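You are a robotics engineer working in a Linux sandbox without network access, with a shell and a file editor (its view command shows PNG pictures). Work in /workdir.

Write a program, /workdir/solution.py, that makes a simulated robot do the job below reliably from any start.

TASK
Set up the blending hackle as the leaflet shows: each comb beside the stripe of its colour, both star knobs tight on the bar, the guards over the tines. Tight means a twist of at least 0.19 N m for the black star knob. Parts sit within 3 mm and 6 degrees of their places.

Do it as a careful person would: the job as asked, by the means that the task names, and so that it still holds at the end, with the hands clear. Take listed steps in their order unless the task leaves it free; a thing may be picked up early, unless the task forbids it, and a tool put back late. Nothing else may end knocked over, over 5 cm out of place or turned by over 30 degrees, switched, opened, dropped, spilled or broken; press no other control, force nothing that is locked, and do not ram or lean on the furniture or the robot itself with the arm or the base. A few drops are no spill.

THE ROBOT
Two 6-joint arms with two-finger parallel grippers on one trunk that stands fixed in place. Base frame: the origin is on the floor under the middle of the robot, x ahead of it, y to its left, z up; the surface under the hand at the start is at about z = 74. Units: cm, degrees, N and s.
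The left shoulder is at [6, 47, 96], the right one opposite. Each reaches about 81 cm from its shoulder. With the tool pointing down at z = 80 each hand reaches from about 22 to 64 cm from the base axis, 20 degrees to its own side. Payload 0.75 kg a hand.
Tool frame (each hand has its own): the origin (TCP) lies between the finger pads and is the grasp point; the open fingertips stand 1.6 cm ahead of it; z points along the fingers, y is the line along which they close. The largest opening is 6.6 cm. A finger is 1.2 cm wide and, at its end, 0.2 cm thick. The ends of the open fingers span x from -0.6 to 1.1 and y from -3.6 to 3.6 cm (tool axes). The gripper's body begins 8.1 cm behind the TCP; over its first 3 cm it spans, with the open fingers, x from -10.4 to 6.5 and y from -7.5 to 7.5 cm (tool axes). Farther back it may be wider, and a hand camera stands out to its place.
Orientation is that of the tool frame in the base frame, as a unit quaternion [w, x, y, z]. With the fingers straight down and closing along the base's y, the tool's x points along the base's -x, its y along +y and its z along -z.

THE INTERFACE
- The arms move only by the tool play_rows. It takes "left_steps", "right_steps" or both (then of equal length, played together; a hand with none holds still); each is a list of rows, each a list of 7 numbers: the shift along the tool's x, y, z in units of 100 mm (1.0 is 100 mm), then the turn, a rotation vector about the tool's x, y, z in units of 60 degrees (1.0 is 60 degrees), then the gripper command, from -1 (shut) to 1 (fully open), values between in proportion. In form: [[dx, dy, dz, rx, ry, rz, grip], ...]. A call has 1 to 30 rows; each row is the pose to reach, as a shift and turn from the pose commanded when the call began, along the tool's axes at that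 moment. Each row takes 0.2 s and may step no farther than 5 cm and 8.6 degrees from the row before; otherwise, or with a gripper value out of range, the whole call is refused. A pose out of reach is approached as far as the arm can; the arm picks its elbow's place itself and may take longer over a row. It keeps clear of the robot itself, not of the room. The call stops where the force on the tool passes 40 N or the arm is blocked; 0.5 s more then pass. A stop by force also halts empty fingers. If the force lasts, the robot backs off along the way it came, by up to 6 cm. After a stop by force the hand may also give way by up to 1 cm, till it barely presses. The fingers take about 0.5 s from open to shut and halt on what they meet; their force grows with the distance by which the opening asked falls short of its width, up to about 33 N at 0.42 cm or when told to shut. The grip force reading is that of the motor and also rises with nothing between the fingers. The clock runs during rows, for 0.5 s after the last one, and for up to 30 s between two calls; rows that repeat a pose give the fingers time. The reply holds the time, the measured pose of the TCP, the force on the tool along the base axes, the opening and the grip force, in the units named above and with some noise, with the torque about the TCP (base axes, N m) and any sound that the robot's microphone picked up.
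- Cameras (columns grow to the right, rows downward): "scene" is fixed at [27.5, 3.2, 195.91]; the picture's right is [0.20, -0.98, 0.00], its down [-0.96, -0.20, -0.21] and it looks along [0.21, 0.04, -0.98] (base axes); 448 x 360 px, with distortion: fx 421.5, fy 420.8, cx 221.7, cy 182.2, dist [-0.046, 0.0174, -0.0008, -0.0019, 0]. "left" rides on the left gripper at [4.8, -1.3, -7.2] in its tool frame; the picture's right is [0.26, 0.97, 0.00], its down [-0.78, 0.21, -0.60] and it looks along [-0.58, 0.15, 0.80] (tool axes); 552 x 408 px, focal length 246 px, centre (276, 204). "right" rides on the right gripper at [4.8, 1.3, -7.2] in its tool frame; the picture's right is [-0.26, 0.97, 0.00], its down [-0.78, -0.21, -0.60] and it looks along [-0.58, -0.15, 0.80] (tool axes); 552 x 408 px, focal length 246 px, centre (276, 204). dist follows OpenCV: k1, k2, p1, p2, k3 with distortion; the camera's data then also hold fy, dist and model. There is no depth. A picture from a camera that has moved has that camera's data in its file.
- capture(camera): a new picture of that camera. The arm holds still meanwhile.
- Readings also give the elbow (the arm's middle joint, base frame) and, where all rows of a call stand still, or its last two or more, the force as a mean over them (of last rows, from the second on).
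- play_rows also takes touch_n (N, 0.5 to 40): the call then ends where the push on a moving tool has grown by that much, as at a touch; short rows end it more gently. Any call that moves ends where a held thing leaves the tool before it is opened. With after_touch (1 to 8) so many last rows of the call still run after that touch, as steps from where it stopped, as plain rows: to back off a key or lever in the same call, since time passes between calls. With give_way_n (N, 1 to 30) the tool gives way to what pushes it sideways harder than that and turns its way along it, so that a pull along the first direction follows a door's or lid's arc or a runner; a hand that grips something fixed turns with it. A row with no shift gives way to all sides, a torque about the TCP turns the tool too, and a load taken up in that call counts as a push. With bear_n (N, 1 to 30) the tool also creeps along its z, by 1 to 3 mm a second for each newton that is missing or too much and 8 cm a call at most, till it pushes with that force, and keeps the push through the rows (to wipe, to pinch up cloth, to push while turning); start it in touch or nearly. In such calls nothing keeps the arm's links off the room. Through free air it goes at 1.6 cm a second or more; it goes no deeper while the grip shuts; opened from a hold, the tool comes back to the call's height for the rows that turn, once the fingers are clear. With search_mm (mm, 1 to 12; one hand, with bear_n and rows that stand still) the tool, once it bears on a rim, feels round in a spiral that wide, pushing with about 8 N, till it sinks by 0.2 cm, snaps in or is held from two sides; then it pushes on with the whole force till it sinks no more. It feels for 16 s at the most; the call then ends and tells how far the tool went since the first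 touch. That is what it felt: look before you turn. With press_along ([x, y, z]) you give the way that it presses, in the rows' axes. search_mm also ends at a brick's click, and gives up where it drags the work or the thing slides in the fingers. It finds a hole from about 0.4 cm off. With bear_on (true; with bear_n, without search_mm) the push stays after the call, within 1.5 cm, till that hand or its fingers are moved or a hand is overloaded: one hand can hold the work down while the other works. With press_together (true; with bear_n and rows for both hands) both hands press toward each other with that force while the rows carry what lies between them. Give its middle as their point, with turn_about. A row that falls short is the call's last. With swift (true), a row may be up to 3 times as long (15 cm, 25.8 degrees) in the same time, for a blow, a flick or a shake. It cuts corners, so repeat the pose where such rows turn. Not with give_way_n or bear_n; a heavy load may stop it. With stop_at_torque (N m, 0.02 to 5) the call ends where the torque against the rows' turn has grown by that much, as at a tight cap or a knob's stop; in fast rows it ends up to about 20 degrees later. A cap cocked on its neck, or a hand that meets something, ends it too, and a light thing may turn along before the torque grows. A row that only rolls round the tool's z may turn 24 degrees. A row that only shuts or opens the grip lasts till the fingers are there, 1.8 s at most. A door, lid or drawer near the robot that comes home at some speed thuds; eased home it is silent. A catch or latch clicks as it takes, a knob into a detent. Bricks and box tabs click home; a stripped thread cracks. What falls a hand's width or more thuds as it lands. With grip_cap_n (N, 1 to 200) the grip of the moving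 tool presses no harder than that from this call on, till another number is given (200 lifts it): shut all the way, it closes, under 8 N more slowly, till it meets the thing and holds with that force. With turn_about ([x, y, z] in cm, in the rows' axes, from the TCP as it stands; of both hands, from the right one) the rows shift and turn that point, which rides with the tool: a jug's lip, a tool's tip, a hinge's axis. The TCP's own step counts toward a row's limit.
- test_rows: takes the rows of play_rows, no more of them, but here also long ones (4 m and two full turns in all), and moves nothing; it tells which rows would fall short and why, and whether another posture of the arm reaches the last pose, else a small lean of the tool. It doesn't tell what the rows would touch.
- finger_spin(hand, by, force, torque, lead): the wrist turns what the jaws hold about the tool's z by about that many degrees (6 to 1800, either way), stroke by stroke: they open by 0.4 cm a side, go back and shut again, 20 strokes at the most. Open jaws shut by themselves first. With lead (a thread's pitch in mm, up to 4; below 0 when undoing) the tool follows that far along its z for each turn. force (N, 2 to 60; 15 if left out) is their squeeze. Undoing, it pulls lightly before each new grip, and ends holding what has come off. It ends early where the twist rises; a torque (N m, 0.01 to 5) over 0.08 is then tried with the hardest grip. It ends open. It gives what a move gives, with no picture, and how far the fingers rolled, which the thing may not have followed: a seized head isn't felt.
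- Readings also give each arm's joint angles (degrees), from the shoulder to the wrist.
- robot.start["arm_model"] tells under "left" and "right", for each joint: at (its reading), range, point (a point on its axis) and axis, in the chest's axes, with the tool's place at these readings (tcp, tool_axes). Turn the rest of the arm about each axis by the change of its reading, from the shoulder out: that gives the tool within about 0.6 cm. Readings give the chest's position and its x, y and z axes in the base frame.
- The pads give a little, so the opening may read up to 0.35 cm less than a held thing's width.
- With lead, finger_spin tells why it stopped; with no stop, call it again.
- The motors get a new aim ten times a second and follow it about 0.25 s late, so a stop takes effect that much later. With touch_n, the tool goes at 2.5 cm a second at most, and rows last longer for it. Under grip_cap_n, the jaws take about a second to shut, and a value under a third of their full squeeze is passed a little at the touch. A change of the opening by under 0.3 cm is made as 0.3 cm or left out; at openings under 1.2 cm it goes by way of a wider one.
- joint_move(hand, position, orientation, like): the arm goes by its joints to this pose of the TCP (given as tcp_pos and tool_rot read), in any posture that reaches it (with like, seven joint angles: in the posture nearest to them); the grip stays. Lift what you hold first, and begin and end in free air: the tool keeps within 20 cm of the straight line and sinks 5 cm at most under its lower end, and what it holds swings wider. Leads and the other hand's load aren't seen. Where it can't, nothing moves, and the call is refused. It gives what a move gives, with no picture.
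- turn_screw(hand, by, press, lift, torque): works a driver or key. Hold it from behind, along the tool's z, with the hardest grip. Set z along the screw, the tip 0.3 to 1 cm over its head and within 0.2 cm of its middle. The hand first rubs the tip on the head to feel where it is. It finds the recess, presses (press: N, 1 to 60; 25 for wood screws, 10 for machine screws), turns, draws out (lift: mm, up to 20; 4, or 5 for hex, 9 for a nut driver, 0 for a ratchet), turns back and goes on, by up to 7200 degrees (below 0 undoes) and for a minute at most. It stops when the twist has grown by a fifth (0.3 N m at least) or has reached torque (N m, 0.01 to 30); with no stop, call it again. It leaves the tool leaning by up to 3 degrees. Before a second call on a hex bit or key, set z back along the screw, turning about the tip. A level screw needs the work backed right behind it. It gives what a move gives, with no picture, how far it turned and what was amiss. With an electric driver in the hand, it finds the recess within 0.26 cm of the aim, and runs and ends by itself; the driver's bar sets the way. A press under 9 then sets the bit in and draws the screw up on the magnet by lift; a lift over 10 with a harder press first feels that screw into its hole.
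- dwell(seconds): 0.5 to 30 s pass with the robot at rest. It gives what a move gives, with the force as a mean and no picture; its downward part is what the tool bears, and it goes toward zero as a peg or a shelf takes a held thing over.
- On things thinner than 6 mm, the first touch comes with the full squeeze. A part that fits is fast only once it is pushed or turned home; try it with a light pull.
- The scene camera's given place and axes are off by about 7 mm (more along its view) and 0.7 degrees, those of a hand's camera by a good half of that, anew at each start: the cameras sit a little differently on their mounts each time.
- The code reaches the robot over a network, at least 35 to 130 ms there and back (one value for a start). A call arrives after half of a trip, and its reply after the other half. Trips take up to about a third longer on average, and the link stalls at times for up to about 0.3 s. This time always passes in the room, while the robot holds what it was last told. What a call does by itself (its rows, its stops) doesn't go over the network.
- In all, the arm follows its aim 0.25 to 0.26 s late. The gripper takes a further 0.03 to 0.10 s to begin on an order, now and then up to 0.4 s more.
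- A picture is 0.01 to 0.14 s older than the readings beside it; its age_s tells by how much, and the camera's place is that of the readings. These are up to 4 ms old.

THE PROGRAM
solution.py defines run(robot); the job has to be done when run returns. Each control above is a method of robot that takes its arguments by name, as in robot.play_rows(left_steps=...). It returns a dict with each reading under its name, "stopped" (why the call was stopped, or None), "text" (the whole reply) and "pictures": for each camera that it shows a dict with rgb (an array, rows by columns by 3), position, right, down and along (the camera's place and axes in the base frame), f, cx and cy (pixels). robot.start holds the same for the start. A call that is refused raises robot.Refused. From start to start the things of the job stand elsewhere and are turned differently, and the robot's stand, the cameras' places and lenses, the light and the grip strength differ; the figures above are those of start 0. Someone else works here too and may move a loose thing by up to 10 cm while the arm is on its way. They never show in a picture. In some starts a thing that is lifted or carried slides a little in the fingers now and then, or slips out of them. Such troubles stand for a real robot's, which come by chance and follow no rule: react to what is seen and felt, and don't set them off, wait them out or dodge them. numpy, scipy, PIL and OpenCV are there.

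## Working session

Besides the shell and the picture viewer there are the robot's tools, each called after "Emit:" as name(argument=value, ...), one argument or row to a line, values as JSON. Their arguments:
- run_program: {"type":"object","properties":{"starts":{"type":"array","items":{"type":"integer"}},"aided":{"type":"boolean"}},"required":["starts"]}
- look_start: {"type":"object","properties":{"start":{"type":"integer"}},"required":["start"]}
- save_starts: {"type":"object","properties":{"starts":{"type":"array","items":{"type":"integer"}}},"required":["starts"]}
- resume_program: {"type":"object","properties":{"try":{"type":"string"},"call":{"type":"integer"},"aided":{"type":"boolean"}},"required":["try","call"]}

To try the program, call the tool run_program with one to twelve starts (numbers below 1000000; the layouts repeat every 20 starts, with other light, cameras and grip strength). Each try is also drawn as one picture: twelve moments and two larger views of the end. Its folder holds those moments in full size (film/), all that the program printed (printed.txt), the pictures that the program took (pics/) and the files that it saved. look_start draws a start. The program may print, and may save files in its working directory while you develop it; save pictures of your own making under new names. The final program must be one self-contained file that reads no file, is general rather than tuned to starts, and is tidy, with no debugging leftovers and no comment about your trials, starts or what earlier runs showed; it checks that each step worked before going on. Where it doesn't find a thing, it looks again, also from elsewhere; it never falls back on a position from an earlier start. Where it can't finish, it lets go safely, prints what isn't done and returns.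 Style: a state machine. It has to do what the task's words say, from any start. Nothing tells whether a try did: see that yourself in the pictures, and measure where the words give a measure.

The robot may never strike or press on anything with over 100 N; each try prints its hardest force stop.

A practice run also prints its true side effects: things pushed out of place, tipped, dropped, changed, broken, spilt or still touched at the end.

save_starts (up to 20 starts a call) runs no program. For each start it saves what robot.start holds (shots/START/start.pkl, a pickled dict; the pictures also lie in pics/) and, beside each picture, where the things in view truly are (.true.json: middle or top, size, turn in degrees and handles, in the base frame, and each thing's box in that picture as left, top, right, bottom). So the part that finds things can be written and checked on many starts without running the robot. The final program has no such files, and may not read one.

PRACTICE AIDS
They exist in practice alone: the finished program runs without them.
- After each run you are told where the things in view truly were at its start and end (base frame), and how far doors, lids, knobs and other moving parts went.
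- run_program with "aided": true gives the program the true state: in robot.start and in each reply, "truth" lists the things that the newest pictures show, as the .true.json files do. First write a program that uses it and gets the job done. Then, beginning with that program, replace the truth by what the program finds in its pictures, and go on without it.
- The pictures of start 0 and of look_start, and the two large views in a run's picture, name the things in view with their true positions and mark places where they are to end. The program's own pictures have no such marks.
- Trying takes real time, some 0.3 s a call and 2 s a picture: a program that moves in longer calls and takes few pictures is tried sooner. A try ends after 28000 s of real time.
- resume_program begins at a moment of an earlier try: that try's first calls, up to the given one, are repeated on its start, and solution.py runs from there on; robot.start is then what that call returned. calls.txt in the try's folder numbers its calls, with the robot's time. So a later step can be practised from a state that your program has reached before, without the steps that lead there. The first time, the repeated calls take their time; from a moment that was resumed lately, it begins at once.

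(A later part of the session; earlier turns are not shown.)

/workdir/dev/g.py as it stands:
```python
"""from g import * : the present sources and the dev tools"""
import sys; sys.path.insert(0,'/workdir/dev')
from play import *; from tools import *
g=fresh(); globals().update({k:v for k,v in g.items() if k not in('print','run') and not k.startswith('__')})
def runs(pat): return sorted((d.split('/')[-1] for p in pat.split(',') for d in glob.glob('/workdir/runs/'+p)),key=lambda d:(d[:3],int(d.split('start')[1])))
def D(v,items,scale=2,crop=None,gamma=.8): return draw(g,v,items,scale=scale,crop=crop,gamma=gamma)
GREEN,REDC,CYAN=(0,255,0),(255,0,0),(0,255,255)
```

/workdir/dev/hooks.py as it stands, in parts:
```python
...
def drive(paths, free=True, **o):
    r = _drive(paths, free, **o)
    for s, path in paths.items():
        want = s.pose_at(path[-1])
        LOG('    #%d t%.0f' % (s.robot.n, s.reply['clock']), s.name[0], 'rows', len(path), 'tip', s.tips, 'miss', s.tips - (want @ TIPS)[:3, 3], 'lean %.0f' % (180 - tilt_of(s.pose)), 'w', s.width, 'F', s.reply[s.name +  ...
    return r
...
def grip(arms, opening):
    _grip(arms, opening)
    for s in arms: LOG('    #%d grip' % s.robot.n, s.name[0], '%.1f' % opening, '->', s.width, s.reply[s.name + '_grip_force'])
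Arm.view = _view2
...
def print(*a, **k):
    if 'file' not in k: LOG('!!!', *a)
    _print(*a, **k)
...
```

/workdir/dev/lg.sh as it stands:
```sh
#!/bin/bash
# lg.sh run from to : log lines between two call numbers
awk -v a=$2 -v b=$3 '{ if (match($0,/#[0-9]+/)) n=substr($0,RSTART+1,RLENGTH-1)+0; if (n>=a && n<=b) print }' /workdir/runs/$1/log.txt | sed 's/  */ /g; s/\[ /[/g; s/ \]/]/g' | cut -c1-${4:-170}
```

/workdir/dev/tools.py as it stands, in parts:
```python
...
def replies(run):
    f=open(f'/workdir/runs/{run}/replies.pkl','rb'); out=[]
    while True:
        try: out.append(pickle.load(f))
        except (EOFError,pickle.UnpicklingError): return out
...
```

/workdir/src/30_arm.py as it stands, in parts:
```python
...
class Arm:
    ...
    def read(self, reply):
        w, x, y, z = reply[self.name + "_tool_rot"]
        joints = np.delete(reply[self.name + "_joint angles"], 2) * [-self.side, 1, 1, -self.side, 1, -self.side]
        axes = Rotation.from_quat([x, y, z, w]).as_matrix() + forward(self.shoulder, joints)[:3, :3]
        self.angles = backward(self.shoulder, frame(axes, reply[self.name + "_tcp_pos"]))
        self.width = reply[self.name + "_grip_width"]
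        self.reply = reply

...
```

```bash
cd /workdir && dev/lg.sh 022_start1 405 423 150 | grep -v "CHOOSE"; dev/lg.sh 022_start1 655 675 150 | grep -v "CHOOSE"; dev/lg.sh 022_start1 510 545 150 | grep "MISS\|push"; python - <<'EOF'
import sys; sys.path.insert(0,'/workdir/dev')
from g import *
R=[r for r in replies('022_start1') if not isinstance(r[2],str)]
for n in (409,413,416,417,418,419,659,663,666,667,668,669):
    h='left' if n<500 else 'right'; r=R[n][2]; print(n,r[h+'_joint angles'],r[h+'_torque'],r[h+'_contact_force'],r[h+'_grip_width'],r[h+'_grip_force'],r['stopped'])
EOF
```

```text
 #405 t717 l rows 14 tip [39.72 13.21 79.99] miss [0.04 0.08 0.05] lean 12 w 2.52 F [-8.3, 7.3, 3.5] push [-1.77 1.55 2.85] twist 0.05
 #406 t722 l rows 13 tip [39.7 13.16 79.92] miss [0.02 0.02 -0.02] lean 12 w 3.43 F [6.9, -5.9, -5.3] 
 see_block #407l share 0.98 n 139 [36.38 1.4 77.6] yaw -106 tilt 0 surprise 1 resid [-0.02 -0.02 0.02 0.01 -0.06 0.27]
 #408 grip l 0.0 -> 2.47 30.8
 #409 t727 l rows 14 tip [39.68 13.25 79.89] miss [-0.04 0.09 -0.05] lean 12 w 2.47 F [-7.7, 5.9, 1.9] push [-0.45 0.36 2.35] twist 0.11
 #410 t731 l rows 13 tip [39.63 13.1 79.96] miss [-0.09 -0.06 0.02] lean 12 w 3.46 F [9.1, -8.5, -3.8] 
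 see_block #411l share 0.98 n 138 [36.37 1.41 77.6] yaw -106 tilt 0 surprise 2 resid [-0.03 -0.03 0. 0.04 0.03 0.4]
 #412 grip l 0.0 -> 2.52 30.8
#413 STOP play_rows {'stop_at_torque': 0.3} clock: 741.3
 #413 t741 l rows 45 tip [39.62 13.19 79.92] miss [-0.04 0. 0.01] lean 12 w 2.47 F [6.1, -3.1, 4.4] push [-0. 0. 0.] twist 0.14
 #414 t744 l rows 9 tip [39.66 13.3 79.75] miss [0. 0.11 -0.17] lean 12 w 3.38 F [8.3, -7.2, -4.0] 
 see_block #415l share 0.99 n 142 [36.35 1.42 77.6] yaw -106 tilt 0 surprise 2 resid [-0. -0.05 -0.01 -0.04 0.08 0.31]
 #416 grip l 0.0 -> 2.52 31.0
 #418 t756 l rows 46 tip [40.3 13.79 79.73] miss [0.69 0.62 -0.15] lean 12 w 2.42 F [-4.8, 5.6, 0.1] push [-7.2 3.94 5.23] twist 0.31
 #419 grip l 3.4 -> 3.43 0.0
 #420 t760 l rows 8 tip [39.66 13.17 79.86] miss [0.05 -0. -0.03] lean 12 w 3.43 F [10.1, -8.2, -4.5] 
 #421 t762 l rows 5 tip [39.57 13.34 82.5] miss [-0.09 0.16 -0.36] lean 12 w 3.43 F [0.0, -0.6, -5.7] 
=== KNOB #421 t762 real 797
 #422 t766 l rows 18 tip [28.7 34.64 106.2] miss [-0.3 -0.36 0.2] lean 10 w 3.43 F [6.3, -4.3, 3.0] 
 #423 t772 r rows 19 tip [50.23 -3.97 79.36] miss [0.07 -0.18 0.02] lean 25 w 3.85 F [1.1, 0.0, 2.9] 
 #655 t1202 r rows 14 tip [33.16 -10.33 79.96] miss [-0. -0.05 0.04] lean 12 w 2.52 F [-6.5, -7.1, 2.7] push [1.34 1.76 -1.68] twist 0.08
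 #656 t1206 r rows 14 tip [33.14 -10.24 79.96] miss [-0.03 0.04 0.03] lean 12 w 3.41 F [-6.5, -7.5, 0.6] 
 see_block #657r share 0.97 n 143 [36.38 1.47 77.6] yaw -105 tilt 0 surprise 0 resid [-0.01 0.01 0.03 -0.09 0.13 0.06]
 #658 grip r 0.0 -> 2.5 31.0
 #659 t1212 r rows 14 tip [33.23 -10.29 79.93] miss [0.08 -0. -0.03] lean 12 w 2.47 F [-4.6, -7.7, 2.4] push [-1.66 -2.1 2.89] twist 0.23
 #660 t1216 r rows 13 tip [33.13 -10.32 79.92] miss [-0.02 -0.03 -0.04] lean 12 w 3.46 F [-6.2, -7.8, 1.4] 
 see_block #661r share 0.98 n 140 [36.38 1.48 77.6] yaw -105 tilt 0 surprise 0 resid [-0.02 -0.01 0.02 -0.11 0.14 0.14]
 #662 grip r 0.0 -> 2.52 31.5
#663 STOP play_rows {'stop_at_torque': 0.3} clock: 1226.2
 #663 t1226 r rows 45 tip [33.19 -10.22 79.94] miss [0.04 0.06 -0.01] lean 12 w 2.5 F [-2.2, -2.5, 0.9] push [0. -0. -0.] twist 0.09
 #664 t1229 r rows 8 tip [33.02 -10.4 79.62] miss [-0.13 -0.12 -0.33] lean 12 w 3.38 F [-7.3, -8.0, 1.7] 
 see_block #665r share 0.99 n 144 [36.38 1.48 77.6] yaw -105 tilt 0 surprise 0 resid [-0.01 0.01 0.02 -0.13 0.02 0.06]
 #666 grip r 0.0 -> 2.47 31.2
 #668 t1246 r rows 46 tip [33. -10.4 79.74] miss [-0.16 -0.11 -0.19] lean 12 w 2.52 F [-4.3, -7.2, 2.3] push [-0.11 -0.31 1.82] twist 0.35
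 #669 grip r 3.4 -> 3.43 0.1
 #670 t1251 r rows 8 tip [33.04 -10.35 79.85] miss [-0.12 -0.06 -0.08] lean 12 w 3.43 F [-3.4, -4.9, 0.7] 
 #671 t1252 r rows 5 tip [32.98 -10.44 82.69] miss [-0.06 -0.1 -0.17] lean 12 w 3.43 F [-1.3, 0.5, -6.9] 
=== GUARD #671 t1252 real 1394
 #672 t1257 r rows 18 tip [35.87 -35.06 81.1] miss [0.11 0.13 0.13] lean 13 w 4.03 F [0.1, 1.1, 4.0] 
 sight #673r share 0.92 n 147 guard [42.25 -35.94 77.83] yaw 173 tilt 1 off [-0.06 0.03 0.09 2.31 -0.29 0.39]
 #674 grip r 2.9 -> 2.91 0.1
 #675 t1260 r rows 6 tip [36.69 -35.31 76.68] miss [-0.1 0. -0.02] lean 12 w 2.91 F [-0.6, -1.2, 2.8] 
 aim #511r MISS [0.23 0.1 9.15]
 aim #513r MISS [-0.13 0.15 2.28]
 aim #515r MISS [0.04 0.15 1.28]
 aim #517r MISS [-0.14 -0.11 1.12]
 aim #519r MISS [-0.09 -0.06 1.18]
 #520 t902 r rows 4 tip [32.95 -10.53 80.61] miss [0.07 0.05 0.36] lean 12 w 2.47 F [-2.1, -2.9, 11.4] push [3.09 4.36 -8.09] twist 0.02
 aim #521r MISS [0.07 0.05 0.88]
 aim #523r MISS [-0.1 -0.07 1.42]
 aim #525r MISS [0.1 0.16 1.45]
 aim #527r MISS [0.25 -0.05 1.35]
 aim #529r MISS [0. -0.14 1.18]
 aim #531r MISS [-0.05 -0.08 1.19]
 #532 t913 r rows 10 tip [33. -10.35 80.7] miss [0.13 0.22 0.42] lean 14 w 2.47 F [1.2, -0.9, 8.8] push [-0.19 -0.45 -3.6] twist 0.05
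 aim #533r MISS [0.16 0.21 0.94]
 aim #535r MISS [-0.15 -0.03 1.61]
 aim #537r MISS [-0.06 0.06 1.41]
 #538 t920 r rows 14 tip [33.1 -10.36 80.71] miss [0.24 0.19 0.46] lean 15 w 2.47 F [0.3, -1.1, 8.7] push [-0.81 -0.78 -3.49] twist 0.03
 aim #539r MISS [0.24 0.19 0.96]
 aim #541r MISS [0.08 -0.06 1.63]
 aim #543r MISS [0.06 -0.06 1.41]
 #544 t926 r rows 15 tip [32.87 -10.6 80.43] miss [0.01 -0.02 0.18] lean 14 w 2.47 F [-0.5, -2.4, 12.8] push [1.96 2.87 -3.68] twist 0.06
 aim #545r MISS [-0.02 -0.04 0.65]
409 [39.7, 37.2, 0.0, 83.3, 13.3, 64.1, -107.9] [-0.05, -0.29, 0.16] [-7.7, 5.9, 1.9] 2.47 30.4 None
413 [40.0, 33.3, 0.0, 90.7, 14.3, 53.8, -74.7] [0.1, 0.3, -0.21] [6.1, -3.1, 4.4] 2.47 30.8 stopped in row 27 (left hand): the torque grew by the amount asked; the commanded pose is now the measured one
416 [42.5, 30.0, 0.0, 97.3, 7.6, 43.3, -27.4] [-0.1, -0.17, 0.02] [3.8, -4.8, -0.2] 2.52 31.0 None
417 [39.2, 34.0, 0.0, 90.0, 15.1, 55.2, -82.2] [-0.14, -0.1, 0.43] [-6.6, 6.2, 1.5] 2.47 30.9 None
418 [38.7, 37.1, 0.0, 84.0, 13.5, 63.0, -106.3] [-0.14, -0.32, 0.38] [-4.8, 5.6, 0.1] 2.42 31.0 None
419 [38.6, 37.1, 0.0, 83.9, 13.5, 63.1, -106.2] [-0.03, -0.27, 0.02] [-3.6, 2.9, 0.0] 3.43 0.0 None
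659 [54.7, 26.9, 0.0, 102.2, -4.5, 40.2, 18.2] [0.19, -0.12, 0.25] [-4.6, -7.7, 2.4] 2.47 30.5 None
663 [51.1, 27.4, 0.0, 101.3, 8.8, 41.7, -37.1] [0.22, 0.09, -0.06] [-2.2, -2.5, 0.9] 2.5 31.8 stopped in row 21 (right hand): the torque grew by the amount asked; the commanded pose is now the measured one
666 [48.6, 30.3, 0.0, 96.8, 15.1, 49.6, -76.2] [0.19, -0.59, -0.04] [-6.0, -5.6, -0.1] 2.47 31.2 None
667 [52.3, 27.1, 0.0, 102.5, 4.5, 39.8, -16.7] [-0.05, -0.23, 0.27] [2.5, 3.4, -6.9] 2.52 31.5 None
668 [54.9, 27.1, 0.0, 102.3, -4.9, 40.4, 18.1] [-0.01, -0.19, 0.33] [-4.3, -7.2, 2.3] 2.52 31.0 None
669 [54.9, 27.1, 0.0, 102.4, -4.7, 40.1, 18.1] [-0.15, 0.07, -0.01] [2.1, 2.3, 0.1] 3.43 0.1 None
```

```bash
cd /workdir && wc -l src/*.py dev/*.py
```

```text
   124 src/10_geometry.py
   280 src/20_vision.py
   373 src/30_arm.py
   234 src/40_parts.py
   156 src/50_room.py
    89 src/60_tow.py
   208 src/70_hands.py
   310 src/90_job.py
    48 dev/base0.py
   107 dev/blockfit.py
    59 dev/common.py
    10 dev/data.py
     4 dev/ed.py
    45 dev/errfit.py
    28 dev/ex1.py
    50 dev/ex10.py
    57 dev/ex11.py
    56 dev/ex12.py
    29 dev/ex2.py
    24 dev/ex3.py
    39 dev/ex4.py
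    13 dev/ex5.py
    14 dev/ex6.py
    26 dev/ex7.py
    24 dev/ex8.py
    29 dev/ex9.py
    23 dev/fingerfit.py
    14 dev/fits.py
     7 dev/g.py
   146 dev/hooks.py
    27 dev/kin0.py
    15 dev/mont.py
    51 dev/play.py
     8 dev/rel.py
     3 dev/show.py
    25 dev/spots.py
   119 dev/tools.py
  2874 total
```

```bash
cd /workdir && cat src/10_geometry.py src/20_vision.py
```

```text
import enum
import itertools

import cv2
import numpy as np
from scipy import ndimage
from scipy.spatial import ConvexHull
from scipy.spatial.transform import Rotation

# ------------------------------------------------------------------ geometry (cm, degrees)


def shift(x=0.0, y=0.0, z=0.0):
    pose = np.eye(4)
    pose[:3, 3] = x, y, z
    return pose


def turn(x=0.0, y=0.0, z=0.0):
    pose = np.eye(4)
    pose[:3, :3] = cv2.Rodrigues(np.radians([x, y, z]))[0]
    return pose


def frame(axes, origin):
    pose = np.eye(4)
    left, _, right = np.linalg.svd(axes)
    pose[:3, :3], pose[:3, 3] = left @ right, origin
    return pose


def inverse(pose):
    result = np.eye(4)
    result[:3, :3] = pose[:3, :3].T
    result[:3, 3] = -pose[:3, :3].T @ pose[:3, 3]
    return result


def apply(pose, points):
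    return np.asarray(points, float) @ pose[:3, :3].T + pose[:3, 3]


def moved(pose, step):
    """The pose after a shift and a turn (six numbers) in its own axes."""
    return pose @ shift(*step[:3]) @ turn(*step[3:])


def difference(start, end):
    """The step that moves start to end."""
    between = inverse(start) @ end
    return np.r_[between[:3, 3], Rotation.from_matrix(between[:3, :3]).as_rotvec(degrees=True)]


def flat(x, y, z, yaw):
    return shift(x, y, z) @ turn(z=yaw)


def yaw_of(pose):
    return np.degrees(np.arctan2(pose[1, 0], pose[0, 0]))


def tilt_of(pose):
    return np.degrees(np.arccos(np.clip(pose[2, 2], -1, 1)))


def wrap(angle, period=360.0):
    return (angle + period / 2) % period - period / 2


def unit(vectors):
    return vectors / np.maximum(np.linalg.norm(vectors, axis=-1, keepdims=True), 1e-9)


def apart(a, b):
    """The level distance between two poses."""
    return np.linalg.norm(a[:2, 3] - b[:2, 3])


def within(a, b, cm, degrees):
    step = difference(a, b)
    return np.linalg.norm(step[:3]) < cm and np.linalg.norm(step[3:]) < degrees


class Convex:
    """A convex body: its corners, its planes and its edges with their two faces."""

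    def __init__(self, corners):
        self.corners = np.array(corners, float)
        hull = ConvexHull(self.corners)
        self.planes = np.unique(hull.equations.round(6), axis=0)
        edges = []
        for i, neighbours in enumerate(hull.neighbors):
            for j in neighbours:
                a, b = hull.equations[i, :3], hull.equations[j, :3]
                if j > i and a @ b < 0.9999:
                    ends = np.intersect1d(hull.simplices[i], hull.simplices[j])
                    edges.append([*self.corners[ends], a, b])
        self.edges = np.array(edges)

    def pierce(self, eye, points):
        """Where the rays from the eye (0) through the points (1) enter and leave."""
        rate = (points - eye) @ self.planes[:, :3].T
        rate[np.abs(rate) < 1e-9] = 1e-9
        at = -(self.planes[:, :3] @ eye + self.planes[:, 3]) / rate
        return np.where(rate < 0, at, -np.inf).max(1), np.where(rate > 0, at, np.inf).min(1)

    def distance(self, points):
        """About how far the points lie outside (below zero: inside)."""
        return (points @ self.planes[:, :3].T + self.planes[:, 3]).max(1)


def box(length, width, bottom, top, x=0.0, y=0.0):
    return Convex(list(itertools.product((x - length / 2, x + length / 2),
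                                         (y - width / 2, y + width / 2), (bottom, top))))


def ring(radius, z, count, phase=0.0, x=0.0, y=0.0):
    angle = np.radians(phase + np.arange(count) * 360 / count)
    return np.c_[x + radius * np.cos(angle), y + radius * np.sin(angle), np.full(count, z)]


def prism(radius, bottom, top, count, x=0.0, y=0.0):
    return Convex(np.r_[ring(radius, bottom, count, 0, x, y), ring(radius, top, count, 0, x, y)])


# ------------------------------------------------------------------ pictures and edge fitting

GREY = np.array([0.3, 0.5, 0.2])


class View:
    """A picture without distortion, its camera's pose and the bodies that may hide things in it."""

    def __init__(self, picture, pose, gains=1.0):
        self.f, self.centre = picture["f"], np.array([picture["cx"], picture["cy"]])
        rgb = np.ascontiguousarray(picture["rgb"])
        if picture.get("dist") is not None:
            lens, ideal = (np.array([[self.f, 0, self.centre[0]], [0, fy, self.centre[1]], [0, 0, 1]])
                           for fy in (picture.get("fy", self.f), self.f))
            rgb = cv2.undistort(rgb, lens, np.array(picture["dist"], float), None, ideal)
        self.rgb = np.minimum(rgb * gains, 255 * np.min(gains)).astype(np.float32)
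        self.size = np.array(rgb.shape[1::-1])
        self.pose = pose
        self.screens = []
        self.shades = {}

    @property
    def eye(self):
        return self.pose[:3, 3]

    def move_to(self, pose):
        change = pose @ inverse(self.pose)
        self.pose, self.screens = pose, [(change @ place, bodies) for place, bodies in self.screens]

    def hide(self, screens):
        self.screens, self.shades = self.screens + screens, {}

    def project(self, points):
        local = apply(inverse(self.pose), points)
        depth = local[..., 2:]
        return np.where(depth > 0.3, self.f * local[..., :2] / np.maximum(depth, 0.3) + self.centre, -1e4)

    def rays(self, pixels):
        pixels = (np.asarray(pixels, float) - self.centre) / self.f
        return np.concatenate([pixels, np.ones_like(pixels[..., :1])], -1) @ self.pose[:3, :3].T

    def on_level(self, pixels, z):
        rays = self.rays(pixels)
        return self.eye + rays * (z - self.eye[2]) / np.minimum(rays[..., 2:], -1e-3)

    def inside(self, pixels, border=3):
        return ((pixels >= border) & (pixels <= self.size - 1 - border)).all(-1)

    def sample(self, image, pixels):
        maps = pixels.astype(np.float32).reshape(len(pixels), -1, 2)
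        values = cv2.remap(image, maps, None, cv2.INTER_LINEAR, borderMode=cv2.BORDER_REPLICATE)
        return values.reshape(pixels.shape[:-1] + image.shape[2:])

    def shows(self, points, screens=()):
        """Which points lie in the picture with no known body before them."""
        shown = self.inside(self.project(points))
        for pose, bodies in [*self.screens, *screens]:
            back = inverse(pose)
            eye, local = apply(back, self.eye), apply(back, points)
            for body in bodies:
                enter, leave = body.pierce(eye, local)
                shown &= ~((enter < leave) & (enter < 0.995) & (leave > 0))
        return shown

    def cover(self, screens):
        """A mask of the pixels that these bodies cover."""
        mask = np.zeros(self.rgb.shape[:2], np.uint8)
        for pose, bodies in screens:
            for body in bodies:
                pixels = self.project(apply(pose, body.corners))
                pixels = pixels[pixels[:, 0] > -1e4]
                if len(pixels) > 2:
                    hull = cv2.convexHull((pixels * 4).round().astype(np.int32))
                    cv2.fillConvexPoly(mask, hull, 1, shift=2)
        return mask > 0

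    def shade(self, name):
        """A map from -1 to 1 of how well each pixel has the named colour."""
        if not self.shades:
            logs = np.log(cv2.GaussianBlur(self.rgb, (0, 0), 0.7) + 8)
            warm, green = logs[..., 0] - logs[..., 2], logs[..., 1] - (logs[..., 0] + logs[..., 2]) / 2
            light = np.exp(logs @ GREY.astype(np.float32))
            red = ramp(green, -0.13, -0.27) * ramp(warm, 0.25, 0.45)
            plain = ramp(np.abs(warm), 0.26, 0.14)
            table = plain * ramp(green, 0.035, 0.065)
            self.shades = {"red": red, "blue": ramp(warm, -0.15, -0.4), "wood": ramp(warm, 0.2, 0.38) * (1 - red),
                           "table": table, "grey": plain - table, "black": ramp(light, 135, 95) * plain,
                           "light": ramp(light, 40, 280), "free": ~self.cover(self.screens)}
        return 2 * self.shades[name].astype(np.float32) - 1


def ramp(values, none, full):
    return np.clip((values - none) / (full - none), 0, 1)


class Plan:
    """A level grid over the table on which pictures are laid out and shapes are looked for."""

    def __init__(self, low, high, cell):
        self.cell = cell
        self.grid = np.stack(np.meshgrid(*(np.arange(a, b, cell) for a, b in zip(low, high)), indexing="ij"), -1)

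    def cells(self, x, y):
        return tuple(np.clip((values - low) / self.cell + 0.5, 0, count - 1).astype(int)
                     for values, low, count in zip((x, y), self.grid[0, 0], self.grid.shape))

    def paint(self, layer, points, value):
        """Fills the points' hull, as seen from above."""
        rows, columns = self.cells(points[:, 0], points[:, 1])
        cv2.fillConvexPoly(layer, cv2.convexHull(np.c_[columns, rows].astype(np.int32)), value)

    def layer(self, views, shade, *levels, unseen=0.0):
        """How well the upright column over each cell has the shade, mainly by the nearest views that show it."""
        total, weights = 1e-9 * unseen, 1e-9
        for view in views:
            values = []
            for z in levels:
                points = np.dstack([self.grid, np.full(self.grid.shape[:2], z)])
                pixels = view.project(points)
                known = view.inside(pixels, 1) & (view.sample(view.shade("free"), pixels) > 0)
                values.append(np.where(known, view.sample(view.shade(shade), pixels), np.nan))
            weight = np.isfinite(values).mean(0) ** 2 * (30 / np.linalg.norm(points - view.eye, axis=2)) ** 5
            total, weights = total + weight * np.nan_to_num(np.fmin.reduce(values)), weights + weight
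        return (total / weights).astype(np.float32)

    def search(self, layers, yaws, count=1, gaps=(2.5, 2.5)):
        """The best places (score, x, y, yaw) of a shape: for each layer, rectangles (x, y, length, width, weight).

        They lie at least the gaps apart, along the shape or across it."""
        reach = max(np.hypot(abs(x) + length / 2, abs(y) + width / 2)
                    for _, shape in layers for x, y, length, width, _ in shape)
        steps = np.arange(-int(reach / self.cell) - 1, int(reach / self.cell) + 2) * self.cell
        spots = np.stack(np.meshgrid(steps, steps, indexing="ij"), -1)
        scores = []
        for yaw in yaws:
            u, v = np.moveaxis(spots @ turn(z=yaw)[:2, :2], -1, 0)
            kernels = [sum(weight * ramp(length / 2 - np.abs(u - x), -self.cell / 2, self.cell / 2)
                           * ramp(width / 2 - np.abs(v - y), -self.cell / 2, self.cell / 2)
                           for x, y, length, width, weight in shape) for _, shape in layers]
            scores.append(sum(cv2.filter2D(layer, -1, kernel, borderType=cv2.BORDER_CONSTANT)
                              for (layer, _), kernel in zip(layers, kernels)) / np.abs(kernels).sum())
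        best, which, found = np.max(scores, 0), np.argmax(scores, 0), []
        for _ in range(count):
            cell = np.unravel_index(best.argmax(), best.shape)
            found.append((best[cell], *self.grid[cell], yaws[which[cell]]))
            best[(np.abs((self.grid - self.grid[cell]) @ turn(z=found[-1][3])[:2, :2]) < gaps).all(2)] = -9
        return found


def edge_rows(a, b, outward, colour, eye, signed=True, spacing=0.016):
    """Samples along an edge: point, tangent, outward way, colour weights, sign flag.

    The weighted colour falls in the outward way, or, without a sign, just changes."""
    a, b = np.asarray(a, float), np.asarray(b, float)
    length = np.linalg.norm(b - a)
    count = int(np.clip(length / (spacing * np.linalg.norm((a + b) / 2 - eye)), 1, 60) + 0.5)
    margin = min(0.12 / length, 0.25)
    along = margin + (1 - 2 * margin) * (np.arange(count) + 0.5) / count
    rest = np.r_[(b - a) / length, outward, colour, signed]
    return np.c_[a + along[:, None] * (b - a), np.tile(rest, (count, 1))]


def rectangle_rows(x, y, z, length, width, colour, eye, sign=1.0):
    corners = np.array([[1, 1, 0], [-1, 1, 0], [-1, -1, 0], [1, -1, 0]]) * [length / 2, width / 2, 0]
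    return np.vstack([edge_rows(a + [x, y, z], b + [x, y, z], sign * unit(a + b), colour, eye)
                      for a, b in zip(corners, np.roll(corners, -1, 0))])


def circle_rows(x, y, z, radius, colour, count=16, sign=1.0):
    outward = ring(1.0, 0.0, count)
    return np.c_[outward * radius + [x, y, z], np.cross([0, 0, 1], outward), sign * outward,
                 np.tile(colour, (count, 1)), np.ones(count)]


def outline_rows(bodies, eye, colour, signed=True, rounding=0.0, spacing=0.016):
    """Samples along the silhouette of a union of convex bodies with rounded edges."""
    found = [np.zeros((0, 13))]
    for body in bodies:
        for a, b, first, second in body.edges:
            if (first @ (eye - a) > 0) == (second @ (eye - a) > 0):
                continue
            outward = unit(np.cross(b - a, a - eye))
            outward *= np.sign(outward @ (first + second))
            rows = edge_rows(a, b, outward, colour, eye, signed, spacing)
            for other in bodies:
                if other is not body:
                    enter, leave = other.pierce(eye, rows[:, :3] + 0.03 * outward)
                    rows = rows[enter > leave]
            rows[:, :3] += rounding * outward
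            found.append(rows)
    return np.vstack(found)


def crease_rows(bodies, eye, colour, signed=False):
    """Samples along the visible edges between two visible faces; the upper face is the inner side."""
    found = [np.zeros((0, 13))]
    for body in bodies:
        for a, b, first, second in body.edges:
            if min(first @ unit(eye - a), second @ unit(eye - a)) < 0.12:
                continue
            outward = (second - first) * (1 if first[2] > second[2] else -1)
            rows = edge_rows(a, b, unit(outward), colour, eye, signed)
            for other in bodies:
                if other is not body:
                    enter, leave = other.pierce(eye, rows[:, :3] + 0.02 * (first + second))
                    rows = rows[(enter > leave) | (enter > 1)]
            found.append(rows)
    return np.vstack(found)


def match_edges(view, pose, rows, reach, contrast):
    """For each sample: its pixel, its normal in the picture, how far along that the edge lies, and if one does."""
    points = apply(pose, rows[:, :3])
    pixels = view.project(points)
    tangent = unit(view.project(points + 0.01 * rows[:, 3:6] @ pose[:3, :3].T) - pixels)
    normal = tangent[:, ::-1] * [-1, 1]
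    outward = view.project(points + 0.01 * rows[:, 6:9] @ pose[:3, :3].T) - pixels
    normal *= np.where((outward * normal).sum(1) < 0, -1, 1)[:, None]
    steps = np.arange(-reach - 1.0, reach + 1.01, 0.5)
    line = pixels[:, None] + steps[:, None] * normal[:, None]
    colours = sum(view.sample(view.rgb, line + side * tangent[:, None]) for side in (-1, 0, 1)) / 3
    fall = colours[:, :-2] - colours[:, 2:]
    slope = np.where(rows[:, 12:] > 0, (fall * rows[:, None, 9:12]).sum(2), 0.6 * np.linalg.norm(fall, axis=2))
    middle, steps = slope[:, 1:-1], steps[2:-2]
    peaks = (middle >= slope[:, :-2]) & (middle > slope[:, 2:]) & (middle > contrast)
    score = peaks * np.sqrt(np.abs(middle)) * np.exp(-0.5 * (steps / (0.7 * reach + 0.5)) ** 2)
    best, each = score.argmax(1), np.arange(len(rows))
    before, peak, after = (slope[each, best + k] for k in range(3))
    offset = steps[best] + 0.25 * (before - after) / np.minimum(before - 2 * peak + after, -1e-6)
    return pixels, normal, offset, peaks[each, best]


class Fit:
    """A fitted pose, the share and number of the expected edge samples that agree with it, and its covariance."""

    def __init__(self, pose, share, count, covariance):
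        self.pose, self.share, self.count, self.covariance = pose, share, count, covariance

    def worth(self):
        return self.count * self.share ** 2


def fit_pose(views, model, pose, sigma, reaches=(6, 4, 3, 2, 1.5), screens=(), prior=None, contrast=5.0):
    """Moves the pose till the model's edges lie on those of the views.

    model(eye) gives the edge samples; sigma tells how far the pose may stray from the prior, in its own axes."""
    prior = pose if prior is None else prior
    stiffness = 1 / np.asarray(sigma, float) ** 2
    for reach in reaches:
        slopes, offsets, expected = [np.zeros((0, 6))], [np.zeros(0)], 0
        for view in views:
            rows = model(apply(inverse(pose), view.eye))
            rows = rows[view.shows(apply(pose, rows[:, :3]), screens)]
            if len(rows) == 0:
                continue
            pixels, normal, offset, found = match_edges(view, pose, rows, reach, contrast)
            change = [view.project(apply(moved(pose, 1e-3 * step), rows[:, :3])) - pixels for step in np.eye(6)]
            slopes.append(np.einsum("knd,nd->nk", 1e3 * np.array(change), normal)[found])
            offsets.append(offset[found])
            expected += len(rows)
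        slopes, offsets = np.vstack(slopes), np.concatenate(offsets)
        step, strayed = np.zeros(6), difference(prior, pose)
        for scale in np.geomspace(reach, max(reach / 5, 0.35), 5):
            weight = 2 / (1 + ((offsets - slopes @ step) / scale) ** 2) ** 2 / max(scale, 1.0) ** 2
            information = slopes.T @ (slopes * weight[:, None]) + np.diag(stiffness)
            step = np.linalg.solve(information, slopes.T @ (weight * offsets) - stiffness * strayed)
        pose = moved(pose, step)
    count = int((np.abs(offsets - slopes @ step) < 0.8).sum())
    return Fit(pose, count / max(expected, 1), count, np.linalg.inv(information))


def best_fit(views, model, guesses, sigma, reaches, screens=(), enough=0.85):
    """The best of the fits from several first guesses."""
    fits = []
    for guess in guesses:
        fits.append(fit_pose(views, model, guess, sigma, reaches, screens))
        if fits[-1].share > enough and fits[-1].count > 15:
            break
    return max(fits, key=Fit.worth)
```

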